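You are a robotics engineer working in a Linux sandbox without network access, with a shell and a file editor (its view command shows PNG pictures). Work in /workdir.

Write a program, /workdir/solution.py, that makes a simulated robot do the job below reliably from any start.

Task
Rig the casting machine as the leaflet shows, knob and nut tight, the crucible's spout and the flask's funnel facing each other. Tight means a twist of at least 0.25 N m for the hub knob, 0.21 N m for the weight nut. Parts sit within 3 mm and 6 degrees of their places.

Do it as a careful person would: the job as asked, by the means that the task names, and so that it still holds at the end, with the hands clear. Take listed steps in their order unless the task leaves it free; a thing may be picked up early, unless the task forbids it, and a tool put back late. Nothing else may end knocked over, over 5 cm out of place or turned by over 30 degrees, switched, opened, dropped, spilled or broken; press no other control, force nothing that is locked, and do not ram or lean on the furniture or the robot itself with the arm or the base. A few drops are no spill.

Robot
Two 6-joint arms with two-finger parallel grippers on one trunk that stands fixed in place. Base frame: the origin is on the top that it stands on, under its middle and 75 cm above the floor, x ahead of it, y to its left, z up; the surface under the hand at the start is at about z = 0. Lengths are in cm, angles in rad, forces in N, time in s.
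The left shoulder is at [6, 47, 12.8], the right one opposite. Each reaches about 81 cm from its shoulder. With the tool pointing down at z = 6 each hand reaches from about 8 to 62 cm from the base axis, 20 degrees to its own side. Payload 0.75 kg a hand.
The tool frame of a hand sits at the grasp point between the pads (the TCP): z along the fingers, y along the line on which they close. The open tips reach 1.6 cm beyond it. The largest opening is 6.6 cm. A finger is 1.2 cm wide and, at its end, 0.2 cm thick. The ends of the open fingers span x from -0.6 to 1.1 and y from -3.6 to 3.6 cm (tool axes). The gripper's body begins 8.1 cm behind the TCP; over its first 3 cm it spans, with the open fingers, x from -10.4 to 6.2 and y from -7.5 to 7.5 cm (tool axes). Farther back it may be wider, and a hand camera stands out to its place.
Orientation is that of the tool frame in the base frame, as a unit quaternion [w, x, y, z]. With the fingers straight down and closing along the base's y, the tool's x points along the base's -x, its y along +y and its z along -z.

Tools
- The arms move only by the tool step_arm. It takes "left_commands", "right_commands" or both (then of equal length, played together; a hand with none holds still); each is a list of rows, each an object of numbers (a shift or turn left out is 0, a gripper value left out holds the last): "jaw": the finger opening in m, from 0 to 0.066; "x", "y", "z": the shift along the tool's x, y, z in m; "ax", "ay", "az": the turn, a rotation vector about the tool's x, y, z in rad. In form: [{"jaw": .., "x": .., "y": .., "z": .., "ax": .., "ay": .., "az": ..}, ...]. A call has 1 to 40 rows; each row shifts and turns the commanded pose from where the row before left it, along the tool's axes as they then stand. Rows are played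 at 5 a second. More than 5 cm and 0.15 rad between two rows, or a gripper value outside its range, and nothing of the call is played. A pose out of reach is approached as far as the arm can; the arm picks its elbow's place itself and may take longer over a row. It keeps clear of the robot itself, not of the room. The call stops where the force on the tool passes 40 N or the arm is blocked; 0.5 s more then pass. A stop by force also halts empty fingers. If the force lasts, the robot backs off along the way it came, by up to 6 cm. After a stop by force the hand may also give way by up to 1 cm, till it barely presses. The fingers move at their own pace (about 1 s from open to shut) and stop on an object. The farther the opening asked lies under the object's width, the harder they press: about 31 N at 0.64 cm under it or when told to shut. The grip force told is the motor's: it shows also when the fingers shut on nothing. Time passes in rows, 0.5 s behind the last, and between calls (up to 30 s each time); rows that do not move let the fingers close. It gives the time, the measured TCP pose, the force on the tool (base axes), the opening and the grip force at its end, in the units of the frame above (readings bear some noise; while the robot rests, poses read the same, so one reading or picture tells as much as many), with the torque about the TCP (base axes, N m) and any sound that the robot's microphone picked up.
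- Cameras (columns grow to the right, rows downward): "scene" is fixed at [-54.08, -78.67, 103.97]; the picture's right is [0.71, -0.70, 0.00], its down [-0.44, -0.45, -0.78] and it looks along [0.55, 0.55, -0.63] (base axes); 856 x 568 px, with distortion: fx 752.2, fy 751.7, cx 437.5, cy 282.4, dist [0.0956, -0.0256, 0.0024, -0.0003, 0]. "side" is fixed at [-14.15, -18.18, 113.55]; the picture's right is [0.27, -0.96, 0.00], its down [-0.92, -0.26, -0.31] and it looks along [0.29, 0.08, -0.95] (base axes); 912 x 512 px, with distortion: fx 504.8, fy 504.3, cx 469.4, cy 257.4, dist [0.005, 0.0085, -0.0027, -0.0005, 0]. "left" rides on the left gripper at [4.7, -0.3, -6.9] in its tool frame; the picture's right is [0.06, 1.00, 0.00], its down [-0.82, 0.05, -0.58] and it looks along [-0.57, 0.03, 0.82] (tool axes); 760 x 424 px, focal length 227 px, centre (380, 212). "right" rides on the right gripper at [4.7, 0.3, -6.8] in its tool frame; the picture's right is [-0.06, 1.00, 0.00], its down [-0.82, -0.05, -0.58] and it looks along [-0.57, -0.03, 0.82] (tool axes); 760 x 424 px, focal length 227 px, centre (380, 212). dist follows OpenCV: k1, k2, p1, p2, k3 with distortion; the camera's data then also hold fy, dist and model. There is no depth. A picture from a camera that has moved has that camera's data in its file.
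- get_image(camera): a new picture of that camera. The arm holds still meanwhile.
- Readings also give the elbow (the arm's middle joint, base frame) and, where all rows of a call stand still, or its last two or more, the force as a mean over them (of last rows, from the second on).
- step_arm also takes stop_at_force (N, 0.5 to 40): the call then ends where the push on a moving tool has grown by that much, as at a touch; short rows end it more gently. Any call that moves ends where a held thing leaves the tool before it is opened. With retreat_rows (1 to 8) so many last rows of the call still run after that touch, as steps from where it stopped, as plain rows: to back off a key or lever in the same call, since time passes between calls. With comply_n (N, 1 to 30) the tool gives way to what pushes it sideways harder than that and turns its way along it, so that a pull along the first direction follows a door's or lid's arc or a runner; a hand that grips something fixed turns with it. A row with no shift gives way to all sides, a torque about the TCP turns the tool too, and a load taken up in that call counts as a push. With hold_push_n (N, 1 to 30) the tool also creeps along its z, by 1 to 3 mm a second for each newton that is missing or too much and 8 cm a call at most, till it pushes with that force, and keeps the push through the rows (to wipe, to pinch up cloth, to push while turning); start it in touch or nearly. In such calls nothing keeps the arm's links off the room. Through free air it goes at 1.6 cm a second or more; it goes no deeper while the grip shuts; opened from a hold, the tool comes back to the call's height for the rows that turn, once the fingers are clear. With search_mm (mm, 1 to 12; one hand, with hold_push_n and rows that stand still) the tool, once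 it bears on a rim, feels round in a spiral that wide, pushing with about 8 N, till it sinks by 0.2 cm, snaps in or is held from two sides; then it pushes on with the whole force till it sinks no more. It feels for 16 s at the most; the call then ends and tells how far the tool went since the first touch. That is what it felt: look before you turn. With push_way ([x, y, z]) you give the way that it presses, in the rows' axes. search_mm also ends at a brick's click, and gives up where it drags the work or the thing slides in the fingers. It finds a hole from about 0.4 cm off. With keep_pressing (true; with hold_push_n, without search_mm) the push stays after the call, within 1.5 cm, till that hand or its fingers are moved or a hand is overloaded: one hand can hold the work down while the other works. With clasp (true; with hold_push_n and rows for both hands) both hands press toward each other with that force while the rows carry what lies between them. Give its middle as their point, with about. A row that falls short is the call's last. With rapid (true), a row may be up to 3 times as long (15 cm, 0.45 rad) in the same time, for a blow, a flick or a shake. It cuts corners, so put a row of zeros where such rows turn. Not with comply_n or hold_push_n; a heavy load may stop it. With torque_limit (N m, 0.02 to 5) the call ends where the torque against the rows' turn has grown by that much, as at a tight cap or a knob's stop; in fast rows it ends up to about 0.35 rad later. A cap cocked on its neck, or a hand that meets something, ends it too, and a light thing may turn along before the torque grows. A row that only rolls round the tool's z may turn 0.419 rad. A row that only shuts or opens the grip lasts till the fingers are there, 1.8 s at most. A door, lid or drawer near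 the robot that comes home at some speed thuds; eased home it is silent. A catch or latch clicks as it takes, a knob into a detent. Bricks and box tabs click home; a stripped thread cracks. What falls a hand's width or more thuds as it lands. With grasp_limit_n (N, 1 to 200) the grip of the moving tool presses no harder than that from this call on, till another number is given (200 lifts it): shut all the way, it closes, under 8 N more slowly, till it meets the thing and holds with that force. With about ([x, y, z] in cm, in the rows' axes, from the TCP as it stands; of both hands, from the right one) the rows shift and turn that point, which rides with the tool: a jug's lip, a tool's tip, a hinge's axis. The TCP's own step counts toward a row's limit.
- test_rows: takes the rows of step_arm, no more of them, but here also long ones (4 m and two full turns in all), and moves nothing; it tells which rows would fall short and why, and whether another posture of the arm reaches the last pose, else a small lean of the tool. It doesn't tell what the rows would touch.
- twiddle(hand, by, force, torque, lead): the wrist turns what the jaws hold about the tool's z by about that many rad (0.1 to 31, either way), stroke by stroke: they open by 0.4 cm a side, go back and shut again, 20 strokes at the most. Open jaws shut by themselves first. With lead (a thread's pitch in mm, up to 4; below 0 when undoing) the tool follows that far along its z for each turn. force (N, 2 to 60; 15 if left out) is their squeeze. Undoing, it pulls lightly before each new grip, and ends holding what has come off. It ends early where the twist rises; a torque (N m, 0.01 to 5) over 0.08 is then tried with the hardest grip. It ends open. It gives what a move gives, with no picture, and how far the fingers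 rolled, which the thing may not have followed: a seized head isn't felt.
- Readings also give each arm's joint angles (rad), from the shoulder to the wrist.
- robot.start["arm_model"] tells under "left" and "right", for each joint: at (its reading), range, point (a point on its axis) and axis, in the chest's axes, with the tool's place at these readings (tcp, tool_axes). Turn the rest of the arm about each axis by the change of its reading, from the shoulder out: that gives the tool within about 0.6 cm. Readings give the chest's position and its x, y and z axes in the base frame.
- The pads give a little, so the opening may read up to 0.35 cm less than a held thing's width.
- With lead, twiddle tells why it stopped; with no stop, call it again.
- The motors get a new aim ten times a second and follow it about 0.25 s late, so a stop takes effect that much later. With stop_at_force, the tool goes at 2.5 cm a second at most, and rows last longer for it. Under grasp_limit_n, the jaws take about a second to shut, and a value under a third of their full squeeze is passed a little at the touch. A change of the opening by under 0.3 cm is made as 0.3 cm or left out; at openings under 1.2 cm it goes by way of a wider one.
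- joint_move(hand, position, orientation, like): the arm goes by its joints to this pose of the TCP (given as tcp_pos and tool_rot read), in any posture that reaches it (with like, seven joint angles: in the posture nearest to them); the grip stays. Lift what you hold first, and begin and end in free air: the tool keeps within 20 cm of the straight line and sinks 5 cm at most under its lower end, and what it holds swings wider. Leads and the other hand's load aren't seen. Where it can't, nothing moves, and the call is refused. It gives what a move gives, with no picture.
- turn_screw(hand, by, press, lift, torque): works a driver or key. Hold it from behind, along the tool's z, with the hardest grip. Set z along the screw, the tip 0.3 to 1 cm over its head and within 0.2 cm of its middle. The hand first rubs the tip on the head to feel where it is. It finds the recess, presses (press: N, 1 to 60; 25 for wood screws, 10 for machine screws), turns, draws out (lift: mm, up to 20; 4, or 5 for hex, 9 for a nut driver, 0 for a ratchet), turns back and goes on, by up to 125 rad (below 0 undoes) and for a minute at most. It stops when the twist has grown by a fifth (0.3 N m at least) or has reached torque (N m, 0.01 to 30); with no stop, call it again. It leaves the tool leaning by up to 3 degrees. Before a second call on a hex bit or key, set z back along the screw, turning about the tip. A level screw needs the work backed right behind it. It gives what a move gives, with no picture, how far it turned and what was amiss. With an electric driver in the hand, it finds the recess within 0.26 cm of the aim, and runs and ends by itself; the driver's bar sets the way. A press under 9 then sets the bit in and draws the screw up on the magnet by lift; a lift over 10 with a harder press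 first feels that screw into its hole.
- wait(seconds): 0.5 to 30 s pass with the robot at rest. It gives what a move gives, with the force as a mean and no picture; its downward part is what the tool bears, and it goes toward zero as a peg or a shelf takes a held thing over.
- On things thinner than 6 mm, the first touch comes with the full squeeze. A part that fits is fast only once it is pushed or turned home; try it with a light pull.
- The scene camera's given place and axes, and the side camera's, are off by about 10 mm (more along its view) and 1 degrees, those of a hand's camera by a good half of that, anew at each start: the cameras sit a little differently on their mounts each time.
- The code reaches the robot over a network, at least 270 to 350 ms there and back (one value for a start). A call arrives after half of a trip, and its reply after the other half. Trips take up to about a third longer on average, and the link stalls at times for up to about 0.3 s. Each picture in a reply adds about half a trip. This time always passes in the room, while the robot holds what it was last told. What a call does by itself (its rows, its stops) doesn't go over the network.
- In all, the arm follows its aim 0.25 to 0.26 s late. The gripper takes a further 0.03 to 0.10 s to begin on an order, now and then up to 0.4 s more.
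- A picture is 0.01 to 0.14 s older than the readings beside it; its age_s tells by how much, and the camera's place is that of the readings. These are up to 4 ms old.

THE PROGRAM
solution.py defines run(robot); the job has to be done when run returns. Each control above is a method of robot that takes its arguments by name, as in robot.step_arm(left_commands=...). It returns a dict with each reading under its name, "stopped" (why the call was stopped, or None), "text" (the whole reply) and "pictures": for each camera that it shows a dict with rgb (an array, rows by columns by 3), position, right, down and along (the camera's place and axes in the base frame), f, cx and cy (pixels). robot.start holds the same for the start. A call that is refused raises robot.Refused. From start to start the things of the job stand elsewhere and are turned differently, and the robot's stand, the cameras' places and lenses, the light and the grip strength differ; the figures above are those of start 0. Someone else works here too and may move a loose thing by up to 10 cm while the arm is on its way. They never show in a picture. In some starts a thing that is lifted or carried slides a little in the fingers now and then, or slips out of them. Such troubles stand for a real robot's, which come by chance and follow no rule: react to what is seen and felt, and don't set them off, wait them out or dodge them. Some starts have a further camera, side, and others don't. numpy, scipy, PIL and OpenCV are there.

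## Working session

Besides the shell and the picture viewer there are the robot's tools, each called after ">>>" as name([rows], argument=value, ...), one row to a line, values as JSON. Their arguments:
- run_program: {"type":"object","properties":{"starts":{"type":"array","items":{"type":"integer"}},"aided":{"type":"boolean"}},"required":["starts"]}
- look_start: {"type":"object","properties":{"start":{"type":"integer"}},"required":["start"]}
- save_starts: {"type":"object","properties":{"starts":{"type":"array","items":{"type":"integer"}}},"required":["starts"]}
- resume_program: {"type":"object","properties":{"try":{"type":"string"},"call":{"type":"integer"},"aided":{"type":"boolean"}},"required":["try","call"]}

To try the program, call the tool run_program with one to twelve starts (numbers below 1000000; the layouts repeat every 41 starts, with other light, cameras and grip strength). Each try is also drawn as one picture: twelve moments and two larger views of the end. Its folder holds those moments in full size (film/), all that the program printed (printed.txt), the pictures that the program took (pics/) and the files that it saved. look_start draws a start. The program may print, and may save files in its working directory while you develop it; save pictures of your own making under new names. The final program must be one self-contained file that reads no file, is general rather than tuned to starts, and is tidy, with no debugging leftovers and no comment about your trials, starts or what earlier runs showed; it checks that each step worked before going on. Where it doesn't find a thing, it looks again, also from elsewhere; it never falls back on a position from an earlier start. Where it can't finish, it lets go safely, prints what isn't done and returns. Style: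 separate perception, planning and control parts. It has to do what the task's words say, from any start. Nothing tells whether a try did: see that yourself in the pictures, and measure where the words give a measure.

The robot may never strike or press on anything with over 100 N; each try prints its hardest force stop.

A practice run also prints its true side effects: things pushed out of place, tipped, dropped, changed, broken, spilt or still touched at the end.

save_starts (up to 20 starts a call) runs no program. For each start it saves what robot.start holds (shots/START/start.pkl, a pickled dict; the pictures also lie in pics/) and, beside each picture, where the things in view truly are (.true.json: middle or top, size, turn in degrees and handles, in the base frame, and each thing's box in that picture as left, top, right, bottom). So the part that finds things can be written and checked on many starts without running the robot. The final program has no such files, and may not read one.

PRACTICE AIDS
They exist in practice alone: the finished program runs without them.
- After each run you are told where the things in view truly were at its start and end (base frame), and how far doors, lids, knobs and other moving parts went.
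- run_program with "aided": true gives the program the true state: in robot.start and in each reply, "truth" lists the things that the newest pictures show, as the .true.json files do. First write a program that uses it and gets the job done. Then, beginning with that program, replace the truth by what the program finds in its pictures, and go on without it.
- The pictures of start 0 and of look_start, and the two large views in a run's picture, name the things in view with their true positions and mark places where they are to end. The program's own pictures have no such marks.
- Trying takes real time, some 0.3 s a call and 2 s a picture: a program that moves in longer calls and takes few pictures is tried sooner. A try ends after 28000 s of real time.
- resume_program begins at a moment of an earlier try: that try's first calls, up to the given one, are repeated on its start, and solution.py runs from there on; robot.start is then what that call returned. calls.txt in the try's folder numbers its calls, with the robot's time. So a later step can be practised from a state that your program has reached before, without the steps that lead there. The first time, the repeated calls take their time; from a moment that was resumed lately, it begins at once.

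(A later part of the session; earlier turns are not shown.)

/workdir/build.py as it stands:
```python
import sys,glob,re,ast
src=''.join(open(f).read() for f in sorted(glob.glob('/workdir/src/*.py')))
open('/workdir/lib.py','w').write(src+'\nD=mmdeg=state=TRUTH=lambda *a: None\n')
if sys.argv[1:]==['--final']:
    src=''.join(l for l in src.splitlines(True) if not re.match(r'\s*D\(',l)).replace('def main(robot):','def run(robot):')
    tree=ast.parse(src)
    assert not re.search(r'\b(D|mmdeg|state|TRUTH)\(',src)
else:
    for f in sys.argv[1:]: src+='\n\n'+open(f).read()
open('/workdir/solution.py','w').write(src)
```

```bash
cd /workdir && python3 build.py --final && python3 lint.py; wc solution.py; wc src/*
```

```text
never read: ['run']
lines 2611 over 120: 54 over 130: 0 max 130
  2611  15878 131240 solution.py
   115    361   2895 src/a_head.py
   143    841   7213 src/b1_shape.py
    96    632   5264 src/b2_kinematics.py
   214   1151   8953 src/c_models.py
   370   2244  18857 src/d_view.py
    36    123   1178 src/e_scene.py
   329   2367  18658 src/f_find.py
   106    934   7073 src/g_track.py
   522   3802  29940 src/l_plan.py
   157    922   7615 src/p_arm.py
   303   1640  15079 src/q_hand.py
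   248   1123  11309 src/r_job.py
  2639  16140 134034 total
```

```bash
cd /workdir; grep -n "truth\|open(\|pickle\|D(" solution.py | head; cp solution.py final_v1.py; sed -n 1,130p solution.py
```

```text
1021:            responses += [cv2.filter2D(share, -1, kernel) for share in shares]
2119:    def open(self, gap):
2207:        self.open(max(grip.opening, self.gap + 0.8))
2335:        self.open(grip.opening + 0.3)
"""Rigs the centrifugal casting machine as its leaflet shows.

Lengths are in cm, angles in rad unless a name says otherwise; a pose is a 4 x 4 matrix.
"""
import collections
import contextlib
import copy
import functools
import itertools

import cv2
import numpy as np
from scipy.spatial import ConvexHull, cKDTree
from scipy.spatial.transform import Rotation

cv2.setNumThreads(1)


# ======================================================================================
# Geometry
# ======================================================================================

X, Y, Z = np.eye(3)
FINGERS_DOWN = np.diag([-1.0, 1.0, -1.0])


def unit(v):
    v = np.asarray(v, float)
    return v / np.maximum(np.linalg.norm(v, axis=-1, keepdims=True), 1e-12)


def wrap(angle):
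    return (angle + np.pi) % (2 * np.pi) - np.pi


def turn(rotvec):
    return cv2.Rodrigues(np.asarray(rotvec, float))[0]


def rotvec_of(matrix):
    return Rotation.from_matrix(matrix[:3, :3]).as_rotvec()


def pose(position=(0, 0, 0), rotation=None):
    out = np.eye(4)
    out[:3, 3] = position
    if rotation is not None:
        out[:3, :3] = rotation
    return out


def inverse(t):
    return pose(-t[:3, :3].T @ t[:3, 3], t[:3, :3].T)


def apply(t, points):
    return np.asarray(points, float) @ t[:3, :3].T + t[:3, 3]


def shifted(t, shift):
    return pose(t[:3, 3] + shift, t[:3, :3])


def lifted(poses, by):
    return pose(by * Z) @ poses


def backed(tools, by):
    """Tool poses drawn back along their own axes."""
    return tools @ pose(-by * Z)


def nudged(t, change):
    """A pose shifted, and turned about its own origin, by six numbers in the outer axes."""
    return pose(t[:3, 3] + change[:3], turn(change[3:]) @ t[:3, :3])


def carried(lever):
    """The matrix that turns a body's nudge into the nudge of a point at the lever's end."""
    return np.block([[np.eye(3), np.cross(np.eye(3), lever).T], [np.zeros((3, 3)), np.eye(3)]])


def difference(a, b):
    return np.r_[a[:3, 3] - b[:3, 3], rotvec_of(a[:3, :3] @ b[:3, :3].T)]


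def swing(a, b):
    """The least rotation that takes direction a to direction b, as a rotation vector."""
    axis = np.cross(unit(a), unit(b))
    angle = np.arctan2(np.linalg.norm(axis), unit(a) @ unit(b))
    if np.linalg.norm(axis) < 1e-9:
        axis = np.cross(a, X if abs(unit(a)[0]) < 0.9 else Y)
    return unit(axis) * angle


def angle_between(a, b):
    return float(np.linalg.norm(swing(a, b)))


def heading(v):
    return float(np.arctan2(v[1], v[0]))


def tilt(t):
    return angle_between(t[:3, 2], Z)


def tool_pose(position, yaw, lean=(0, 0, 0)):
    """Fingers down, turned by yaw about the vertical and then leaned by a rotation vector."""
    return pose(position, turn(lean) @ turn(yaw * Z) @ FINGERS_DOWN)


def yaw_and_lean(tool):
    lean = swing(-Z, tool[:3, 2])
    return heading(turn(-lean) @ -tool[:3, 0]), lean


class Shape:
    """A rigid body: convex solids with hollows, and the edges that a camera may see of it."""

    SIDES = 24

    def __init__(self, spacing=0.1):
        self.spacing = spacing
        self.solids, self.hulls, self.cones = [], [], []
        self.points, self.tangents = np.zeros((0, 3)), np.zeros((0, 3))

    def line(self, a, b):
        a, b = np.array(a, float), np.array(b, float)
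        count = max(2, int(round(np.linalg.norm(b - a) / self.spacing)))
```

>>> run_program(starts=[40,169,170,171,172,173], aided=false)

```text
start 40: the program ran to its end; ended at 2072 s after 851 calls; force stops 0; side effects: none; picture: runs/051_start40/film.png
truly, at the start (base frame, cm): casting arm middle [20.0, -8.4, 4.9], turned -84.0 degrees; thick washer middle [12.1, 12.7, 0.4], turned -52.0 degrees; counterweight middle [51.9, 36.7, 0.7], turned -28.0 degrees; counterweight middle [24.5, 43.1, 0.7], turned 140.0 degrees; counterweight middle [30.8, 28.6, 1.7], turned 64.0 degrees; stop rod middle [40.5, 32.0, 6.0], turned -90.0 degrees; flask cradle middle [29.4, -42.2, 1.4], turned -53.0 degrees; plaster flask middle [40.9, -14.6, 2.5], turned -173.0 degrees; crucible carriage middle [19.5, -30.4, 0.9], turned 130.0 degrees; crucible middle [40.3, -5.8, 1.9], turned 1.0 degrees; hub knob middle [40.8, 9.1, 1.1], turned -32.0 degrees; weight nut middle [31.8, 15.3, 0.8], turned 146.0 degrees; weight board middle [30.5, 28.5, 1.5], turned -90.0 degrees; flask chock middle [29.5, -23.0, 1.2], turned -90.0 degrees; casting machine leaflet middle [56.9, 1.5, 13.3], turned -90.0 degrees; arm rest middle [20.0, -8.4, 0.6], turned -84.0 degrees
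truly, at the end (base frame, cm): casting arm middle [32.5, -0.3, 9.9], turned -90.0 degrees; thick washer middle [32.5, 1.6, 7.8], turned -116.0 degrees; counterweight middle [32.6, 13.0, 10.9], turned 21.0 degrees; counterweight middle [32.5, 13.0, 9.5], turned 142.0 degrees; counterweight middle [32.5, 13.1, 8.1], turned 39.0 degrees; stop rod middle [28.9, -3.8, 5.8], turned -150.0 degrees; flask cradle middle [32.5, -12.6, 8.7], turned -90.0 degrees; plaster flask middle [32.5, -12.5, 11.0], turned -90.0 degrees; crucible carriage middle [32.6, -5.6, 8.3], turned -90.0 degrees; crucible middle [32.6, -6.3, 10.1], turned -91.0 degrees; hub knob middle [32.5, 1.5, 9.3], turned 70.0 degrees; weight nut middle [32.5, 13.0, 12.4], turned 43.0 degrees; stepped stick middle [32.0, -51.5, 8.0], turned -90.0 degrees; end knob middle [24.5, -51.5, 2.0], turned -90.0 degrees; stick board middle [28.5, -51.5, 1.0], turned -90.0 degrees; weight board middle [30.5, 28.5, 1.5], turned -90.0 degrees
Trouble: the left arm was held up (stopped in row 9 (left hand): the held thing left the tool; the commanded pose is now the measured one)
The machine is rigged.

start 169: the program ran to its end; ended at 2496 s after 1040 calls; force stops 0; side effects: none; picture: runs/051_start169/film.png
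truly, at the start (base frame, cm): casting arm middle [20.7, 21.6, 3.7], turned 177.0 degrees; thick washer middle [36.8, -2.7, 0.4], turned -5.0 degrees; counterweight middle [33.5, 47.6, 0.7], turned 151.0 degrees; counterweight middle [24.6, 43.0, 0.7], turned -13.0 degrees; counterweight middle [22.1, -2.3, 1.7], turned 149.0 degrees; stop rod middle [45.5, 37.0, 6.0], turned -90.0 degrees; flask cradle middle [32.0, -10.2, 1.4], turned -136.0 degrees; plaster flask middle [46.5, -19.5, 2.5], turned -2.0 degrees; crucible carriage middle [10.1, -17.6, 0.9], turned -155.0 degrees; crucible middle [26.7, -32.1, 1.9], turned 128.0 degrees; hub knob middle [46.7, 20.2, 1.1], turned -76.0 degrees; weight nut middle [56.7, 35.3, 0.8], turned -17.0 degrees; arm rest middle [23.0, 6.5, 0.6], turned -90.0 degrees; flask chock middle [34.5, -18.0, 1.2], turned -90.0 degrees; weight board middle [35.5, 33.5, 1.5], turned -90.0 degrees; casting machine leaflet middle [61.9, 6.5, 13.3], turned -90.0 degrees
truly, at the end (base frame, cm): casting arm middle [37.5, 4.7, 9.9], turned -90.0 degrees; thick washer middle [37.5, 6.5, 7.8], turned 23.0 degrees; counterweight middle [37.6, 18.0, 9.5], turned -173.0 degrees; counterweight middle [37.6, 18.0, 10.9], turned -68.0 degrees; counterweight middle [37.6, 18.0, 8.1], turned 38.0 degrees; stop rod middle [33.9, 1.3, 5.8], turned -18.0 degrees; flask cradle middle [37.5, -7.7, 8.7], turned 90.0 degrees; plaster flask middle [37.5, -7.9, 11.0], turned -90.0 degrees; crucible carriage middle [37.5, -0.7, 8.3], turned 90.0 degrees; crucible middle [37.5, -1.4, 10.1], turned -94.0 degrees; hub knob middle [37.5, 6.5, 9.3], turned 87.0 degrees; weight nut middle [37.6, 18.0, 12.4], turned -95.0 degrees; stepped stick middle [37.0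, -46.5, 8.0], turned -90.0 degrees; end knob middle [29.5, -46.5, 2.0], turned -90.0 degrees; stick board middle [33.5, -46.5, 1.0], turned -90.0 degrees; weight board middle [35.5, 33.4, 1.5], turned -90.0 degrees
Trouble: the right arm was held up (stopped in row 9 (right hand): the held thing left the tool; the commanded pose is now the measured one)
Trouble: the left arm was held up (stopped in row 12 (left hand): the held thing left the tool; the commanded pose is now the measured one)
Trouble: the crucible does not show in the fingers
Trouble: the left arm was held up (stopped in row 18 (left hand): the held thing left the tool; the commanded pose is now the measured one)
The machine is rigged.

start 170: the program ran to its end; ended at 2174 s after 944 calls; force stops 0; side effects: none; picture: runs/051_start170/film.png
truly, at the start (base frame, cm): casting arm middle [21.3, 1.3, 4.5], turned 54.0 degrees; thick washer middle [37.2, 14.9, 0.9], turned 18.0 degrees; counterweight middle [47.4, 13.4, 0.7], turned 24.0 degrees; counterweight middle [33.7, 21.8, 0.7], turned 169.0 degrees; counterweight middle [45.1, 22.6, 0.7], turned -80.0 degrees; stop rod middle [42.9, 41.8, 6.0], turned -81.0 degrees; flask cradle middle [11.8, -24.4, 1.4], turned -107.0 degrees; plaster flask middle [40.2, -30.2, 2.5], turned 47.0 degrees; crucible carriage middle [45.2, -13.5, 0.9], turned 15.0 degrees; crucible middle [25.6, -33.7, 1.9], turned 163.0 degrees; hub knob middle [10.0, 34.2, 1.1], turned -150.0 degrees; weight nut middle [19.7, 41.2, 1.3], turned -94.0 degrees; flask chock middle [34.5, -18.0, 1.2], turned -90.0 degrees; arm rest middle [22.4, 5.0, 0.6], turned -95.0 degrees; casting machine leaflet middle [61.9, 6.5, 13.3], turned -90.0 degrees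; stepped stick middle [37.0, -46.5, 8.0], turned -90.0 degrees
truly, at the end (base frame, cm): casting arm middle [37.5, 4.7, 9.9], turned -90.0 degrees; thick washer middle [37.5, 6.5, 7.8], turned 143.0 degrees; counterweight middle [37.4, 18.0, 9.5], turned 36.0 degrees; counterweight middle [37.5, 18.0, 10.9], turned 7.0 degrees; counterweight middle [37.4, 18.0, 8.1], turned 36.0 degrees; stop rod middle [33.9, 1.3, 5.8], turned -94.0 degrees; flask cradle middle [37.6, -7.7, 8.7], turned -90.0 degrees; plaster flask middle [37.6, -7.7, 11.0], turned -90.0 degrees; crucible carriage middle [37.6, -0.7, 8.3], turned -90.0 degrees; crucible middle [37.6, -1.4, 10.1], turned -90.0 degrees; hub knob middle [37.5, 6.5, 9.3], turned 67.0 degrees; weight nut middle [37.5, 18.0, 12.4], turned 7.0 degrees; stepped stick middle [37.0, -46.5, 8.0], turned -90.0 degrees; end knob middle [29.5, -46.5, 2.0], turned -90.0 degrees; stick board middle [33.5, -46.5, 1.0], turned -90.0 degrees; weight board middle [33.5, 36.8, 1.5], turned -81.0 degrees
Trouble: the left arm was held up (stopped in row 24 (left hand): the held thing left the tool; the commanded pose is now the measured one)
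The machine is rigged.

start 171: the program ran to its end; ended at 2363 s after 975 calls; force stops 0; side effects: none; picture: runs/051_start171/film.png
truly, at the start (base frame, cm): casting arm middle [15.2, 16.2, 3.7], turned 83.0 degrees; thick washer middle [62.3, 23.5, 0.4], turned -58.0 degrees; counterweight middle [44.5, 8.3, 0.7], turned 168.0 degrees; counterweight middle [40.3, 40.0, 0.7], turned -142.0 degrees; counterweight middle [36.7, 20.2, 1.7], turned 46.0 degrees; stop rod middle [45.5, 27.0, 6.0], turned -90.0 degrees; flask cradle middle [19.9, -36.1, 1.4], turned -2.0 degrees; plaster flask middle [29.1, -14.9, 2.5], turned -177.0 degrees; crucible carriage middle [43.0, -15.9, 0.9], turned 45.0 degrees; crucible middle [35.2, -38.9, 1.9], turned -157.0 degrees; hub knob middle [25.3, 33.8, 1.1], turned 180.0 degrees; weight nut middle [28.2, 18.4, 1.8], turned 37.0 degrees; weight board middle [35.5, 23.5, 1.5], turned -90.0 degrees; flask chock middle [34.5, -28.0, 1.2], turned -90.0 degrees; arm rest middle [17.1, -1.7, 0.6], turned -99.0 degrees; casting machine leaflet middle [61.9, -3.5, 13.3], turned -90.0 degrees
truly, at the end (base frame, cm): casting arm middle [37.5, -5.3, 9.9], turned -90.0 degrees; thick washer middle [37.5, -3.5, 7.8], turned -9.0 degrees; counterweight middle [37.6, 8.0, 10.9], turned -67.0 degrees; counterweight middle [37.6, 8.0, 8.1], turned -54.0 degrees; counterweight middle [37.6, 8.0, 9.5], turned 151.0 degrees; stop rod middle [33.9, -8.8, 5.8], turned 14.0 degrees; flask cradle middle [37.4, -17.6, 8.8], turned 90.0 degrees; plaster flask middle [37.4, -17.5, 11.0], turned -90.0 degrees; crucible carriage middle [37.5, -10.6, 8.3], turned -90.0 degrees; crucible middle [37.5, -11.3,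 10.1], turned -89.0 degrees; hub knob middle [37.5, -3.5, 9.3], turned -102.0 degrees; weight nut middle [37.6, 8.0, 12.4], turned -136.0 degrees; stepped stick middle [37.0, -56.5, 8.0], turned -90.0 degrees; end knob middle [29.5, -56.5, 2.0], turned -90.0 degrees; stick board middle [33.5, -56.5, 1.0], turned -90.0 degrees; flask chock middle [34.5, -28.0, 1.2], turned -90.0 degrees
The machine is rigged.

start 172: the program ran to its end; ended at 2199 s after 932 calls; force stops 0; side effects: none; picture: runs/051_start172/film.png
truly, at the start (base frame, cm): casting arm middle [16.8, -9.6, 4.6], turned 93.0 degrees; thick washer middle [23.2, 15.2, 0.4], turned 166.0 degrees; counterweight middle [40.0, 11.6, 0.7], turned 87.0 degrees; counterweight middle [39.6, 41.0, 0.7], turned -46.0 degrees; counterweight middle [39.3, 24.8, 1.7], turned 179.0 degrees; stop rod middle [40.8, 30.0, 6.0], turned -88.0 degrees; flask cradle middle [41.7, -24.7, 1.4], turned -64.0 degrees; plaster flask middle [39.3, -11.8, 2.5], turned 41.0 degrees; crucible carriage middle [27.5, -13.6, 0.9], turned 73.0 degrees; crucible middle [6.7, -30.8, 1.9], turned 112.0 degrees; hub knob middle [5.0, 13.0, 1.1], turned -47.0 degrees; weight nut middle [56.1, 29.9, 0.8], turned -2.0 degrees; casting machine leaflet middle [56.9, 1.5, 13.3], turned -90.0 degrees; weight board middle [30.9, 26.2, 1.5], turned -88.0 degrees; flask chock middle [29.5, -23.0, 1.2], turned -90.0 degrees; arm rest middle [15.0, -6.1, 0.6], turned -69.0 degrees
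truly, at the end (base frame, cm): casting arm middle [32.5, -0.3, 9.9], turned -90.0 degrees; thick washer middle [32.5, 1.5, 7.8], turned 55.0 degrees; counterweight middle [32.6, 13.0, 10.9], turned 20.0 degrees; counterweight middle [32.6, 13.0, 8.1], turned -159.0 degrees; counterweight middle [32.5, 13.0, 9.5], turned 69.0 degrees; stop rod middle [28.9, -3.7, 5.8], turned 104.0 degrees; flask cradle middle [32.5, -12.6, 8.7], turned 89.0 degrees; plaster flask middle [32.5, -12.7, 11.0], turned -91.0 degrees; crucible carriage middle [32.5, -5.7, 8.3], turned 89.0 degrees; crucible middle [32.5, -6.4, 10.1], turned -90.0 degrees; hub knob middle [32.5, 1.5, 9.3], turned -30.0 degrees; weight nut middle [32.5, 13.0, 12.4], turned -136.0 degrees; stepped stick middle [32.0, -51.5, 8.0], turned -90.0 degrees; end knob middle [24.5, -51.5, 2.0], turned -90.0 degrees; stick board middle [28.5, -51.5, 1.0], turned -90.0 degrees; weight board middle [30.8, 26.3, 1.5], turned -88.0 degrees
Trouble: the left arm was held up (stopped in row 16 (left hand): the held thing left the tool; the commanded pose is now the measured one)
The machine is rigged.

start 173: the program ran to its end; ended at 2088 s after 882 calls; force stops 0; side effects: none; picture: runs/051_start173/film.png
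truly, at the start (base frame, cm): casting arm middle [28.5, -1.3, 4.5], turned -111.0 degrees; thick washer middle [13.2, 1.9, 0.4], turned -117.0 degrees; counterweight middle [14.7, 23.7, 0.7], turned 170.0 degrees; counterweight middle [32.1, 18.8, 1.7], turned -165.0 degrees; counterweight middle [39.2, 37.5, 0.7], turned 0.0 degrees; stop rod middle [45.5, 27.0, 6.0], turned -90.0 degrees; flask cradle middle [42.6, -15.4, 1.4], turned 79.0 degrees; plaster flask middle [26.5, -26.6, 2.5], turned -160.0 degrees; crucible carriage middle [43.1, -26.6, 0.9], turned -87.0 degrees; crucible middle [14.0, -21.4, 1.9], turned -52.0 degrees; hub knob middle [42.7, 9.7, 1.1], turned -131.0 degrees; weight nut middle [23.3, 35.5, 0.8], turned 44.0 degrees; arm rest middle [22.9, -3.5, 0.6], turned -90.0 degrees; weight board middle [35.5, 23.5, 1.5], turned -90.0 degrees; flask chock middle [34.5, -28.0, 1.2], turned -90.0 degrees; casting machine leaflet middle [59.9, -8.3, 13.3], turned -94.0 degrees
truly, at the end (base frame, cm): casting arm middle [37.5, -5.3, 9.9], turned -90.0 degrees; thick washer middle [37.5, -3.5, 7.8], turned 142.0 degrees; counterweight middle [37.6, 8.0, 9.5], turned -124.0 degrees; counterweight middle [37.5, 8.0, 10.9], turned 7.0 degrees; counterweight middle [37.6, 8.1, 8.1], turned -113.0 degrees; stop rod middle [33.9, -8.7, 5.8], turned -40.0 degrees; flask cradle middle [37.5, -17.6, 8.7], turned 90.0 degrees; plaster flask middle [37.5, -17.6, 11.0], turned -90.0 degrees; crucible carriage middle [37.5, -10.6, 8.3], turned 90.0 degrees; crucible middle [37.6, -11.3, 10.1], turned -87.0 degrees; hub knob middle [37.5, -3.5, 9.3], turned 3.0 degrees; weight nut middle [37.5, 8.0, 12.4], turned 148.0 degrees; stepped stick middle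 [37.0, -56.5, 8.0], turned -90.0 degrees; end knob middle [29.5, -56.5, 2.0], turned -90.0 degrees; stick board middle [33.5, -56.5, 1.0], turned -90.0 degrees; flask chock middle [34.5, -28.0, 1.2], turned -90.0 degrees
The machine is rigged.
```

View /workdir/runs/051_start169/film.png

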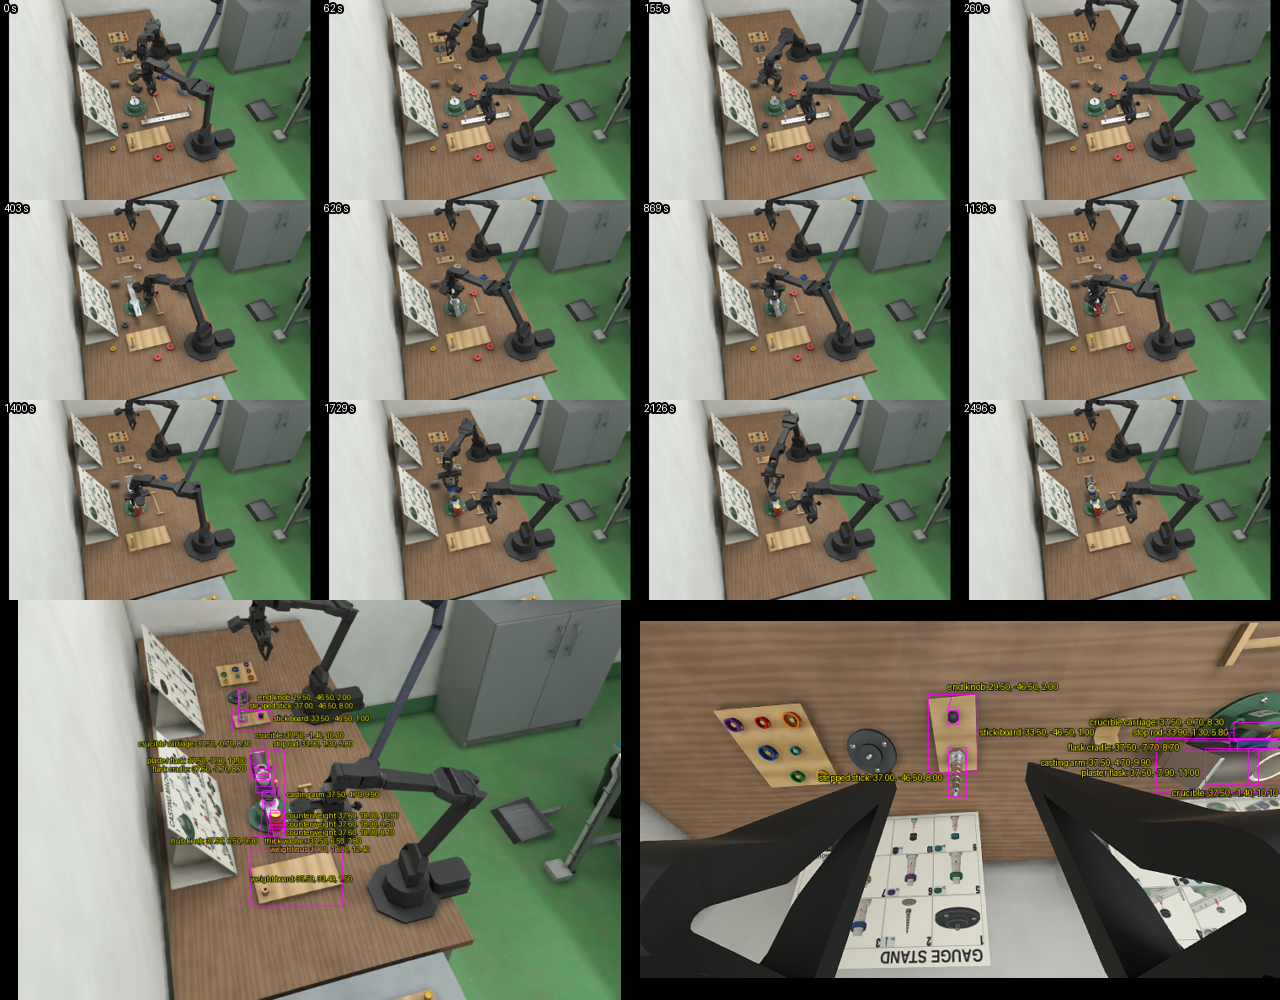

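```bash
cd /workdir; ls runs/051_start169 | head; ls runs/051_start169/film
```

```text
calls.txt
film
film.png
pics
printed.txt
solution.py
00_0s.png
01_62s.png
02_155s.png
03_260s.png
04_403s.png
05_626s.png
06_869s.png
07_1136s.png
08_1400s.png
09_1729s.png
10_2126s.png
11_2496s.png
```

```bash
cd /workdir && ls *.png /tmp/*.png 2>/dev/null | head -40; ls runs/051_start169/pics | wc -l; ls runs/051_start169/pics | tail -8; df -h /workdir | tail -1
```

```text
/tmp/h0.png
/tmp/h10.png
/tmp/h11.png
/tmp/h15.png
/tmp/h16.png
/tmp/h2.png
/tmp/h22.png
/tmp/h29.png
/tmp/h3.png
/tmp/h5.png
/tmp/h6.png
/tmp/m.png
/tmp/m1.png
/tmp/m2.png
/tmp/m3.png
/tmp/m6.png
408
969_right.json
969_right.png
971_right.json
971_right.png
973_right.json
973_right.png
997_right.json
997_right.png
/dev/vda        252G   49G   33G  60% /
```

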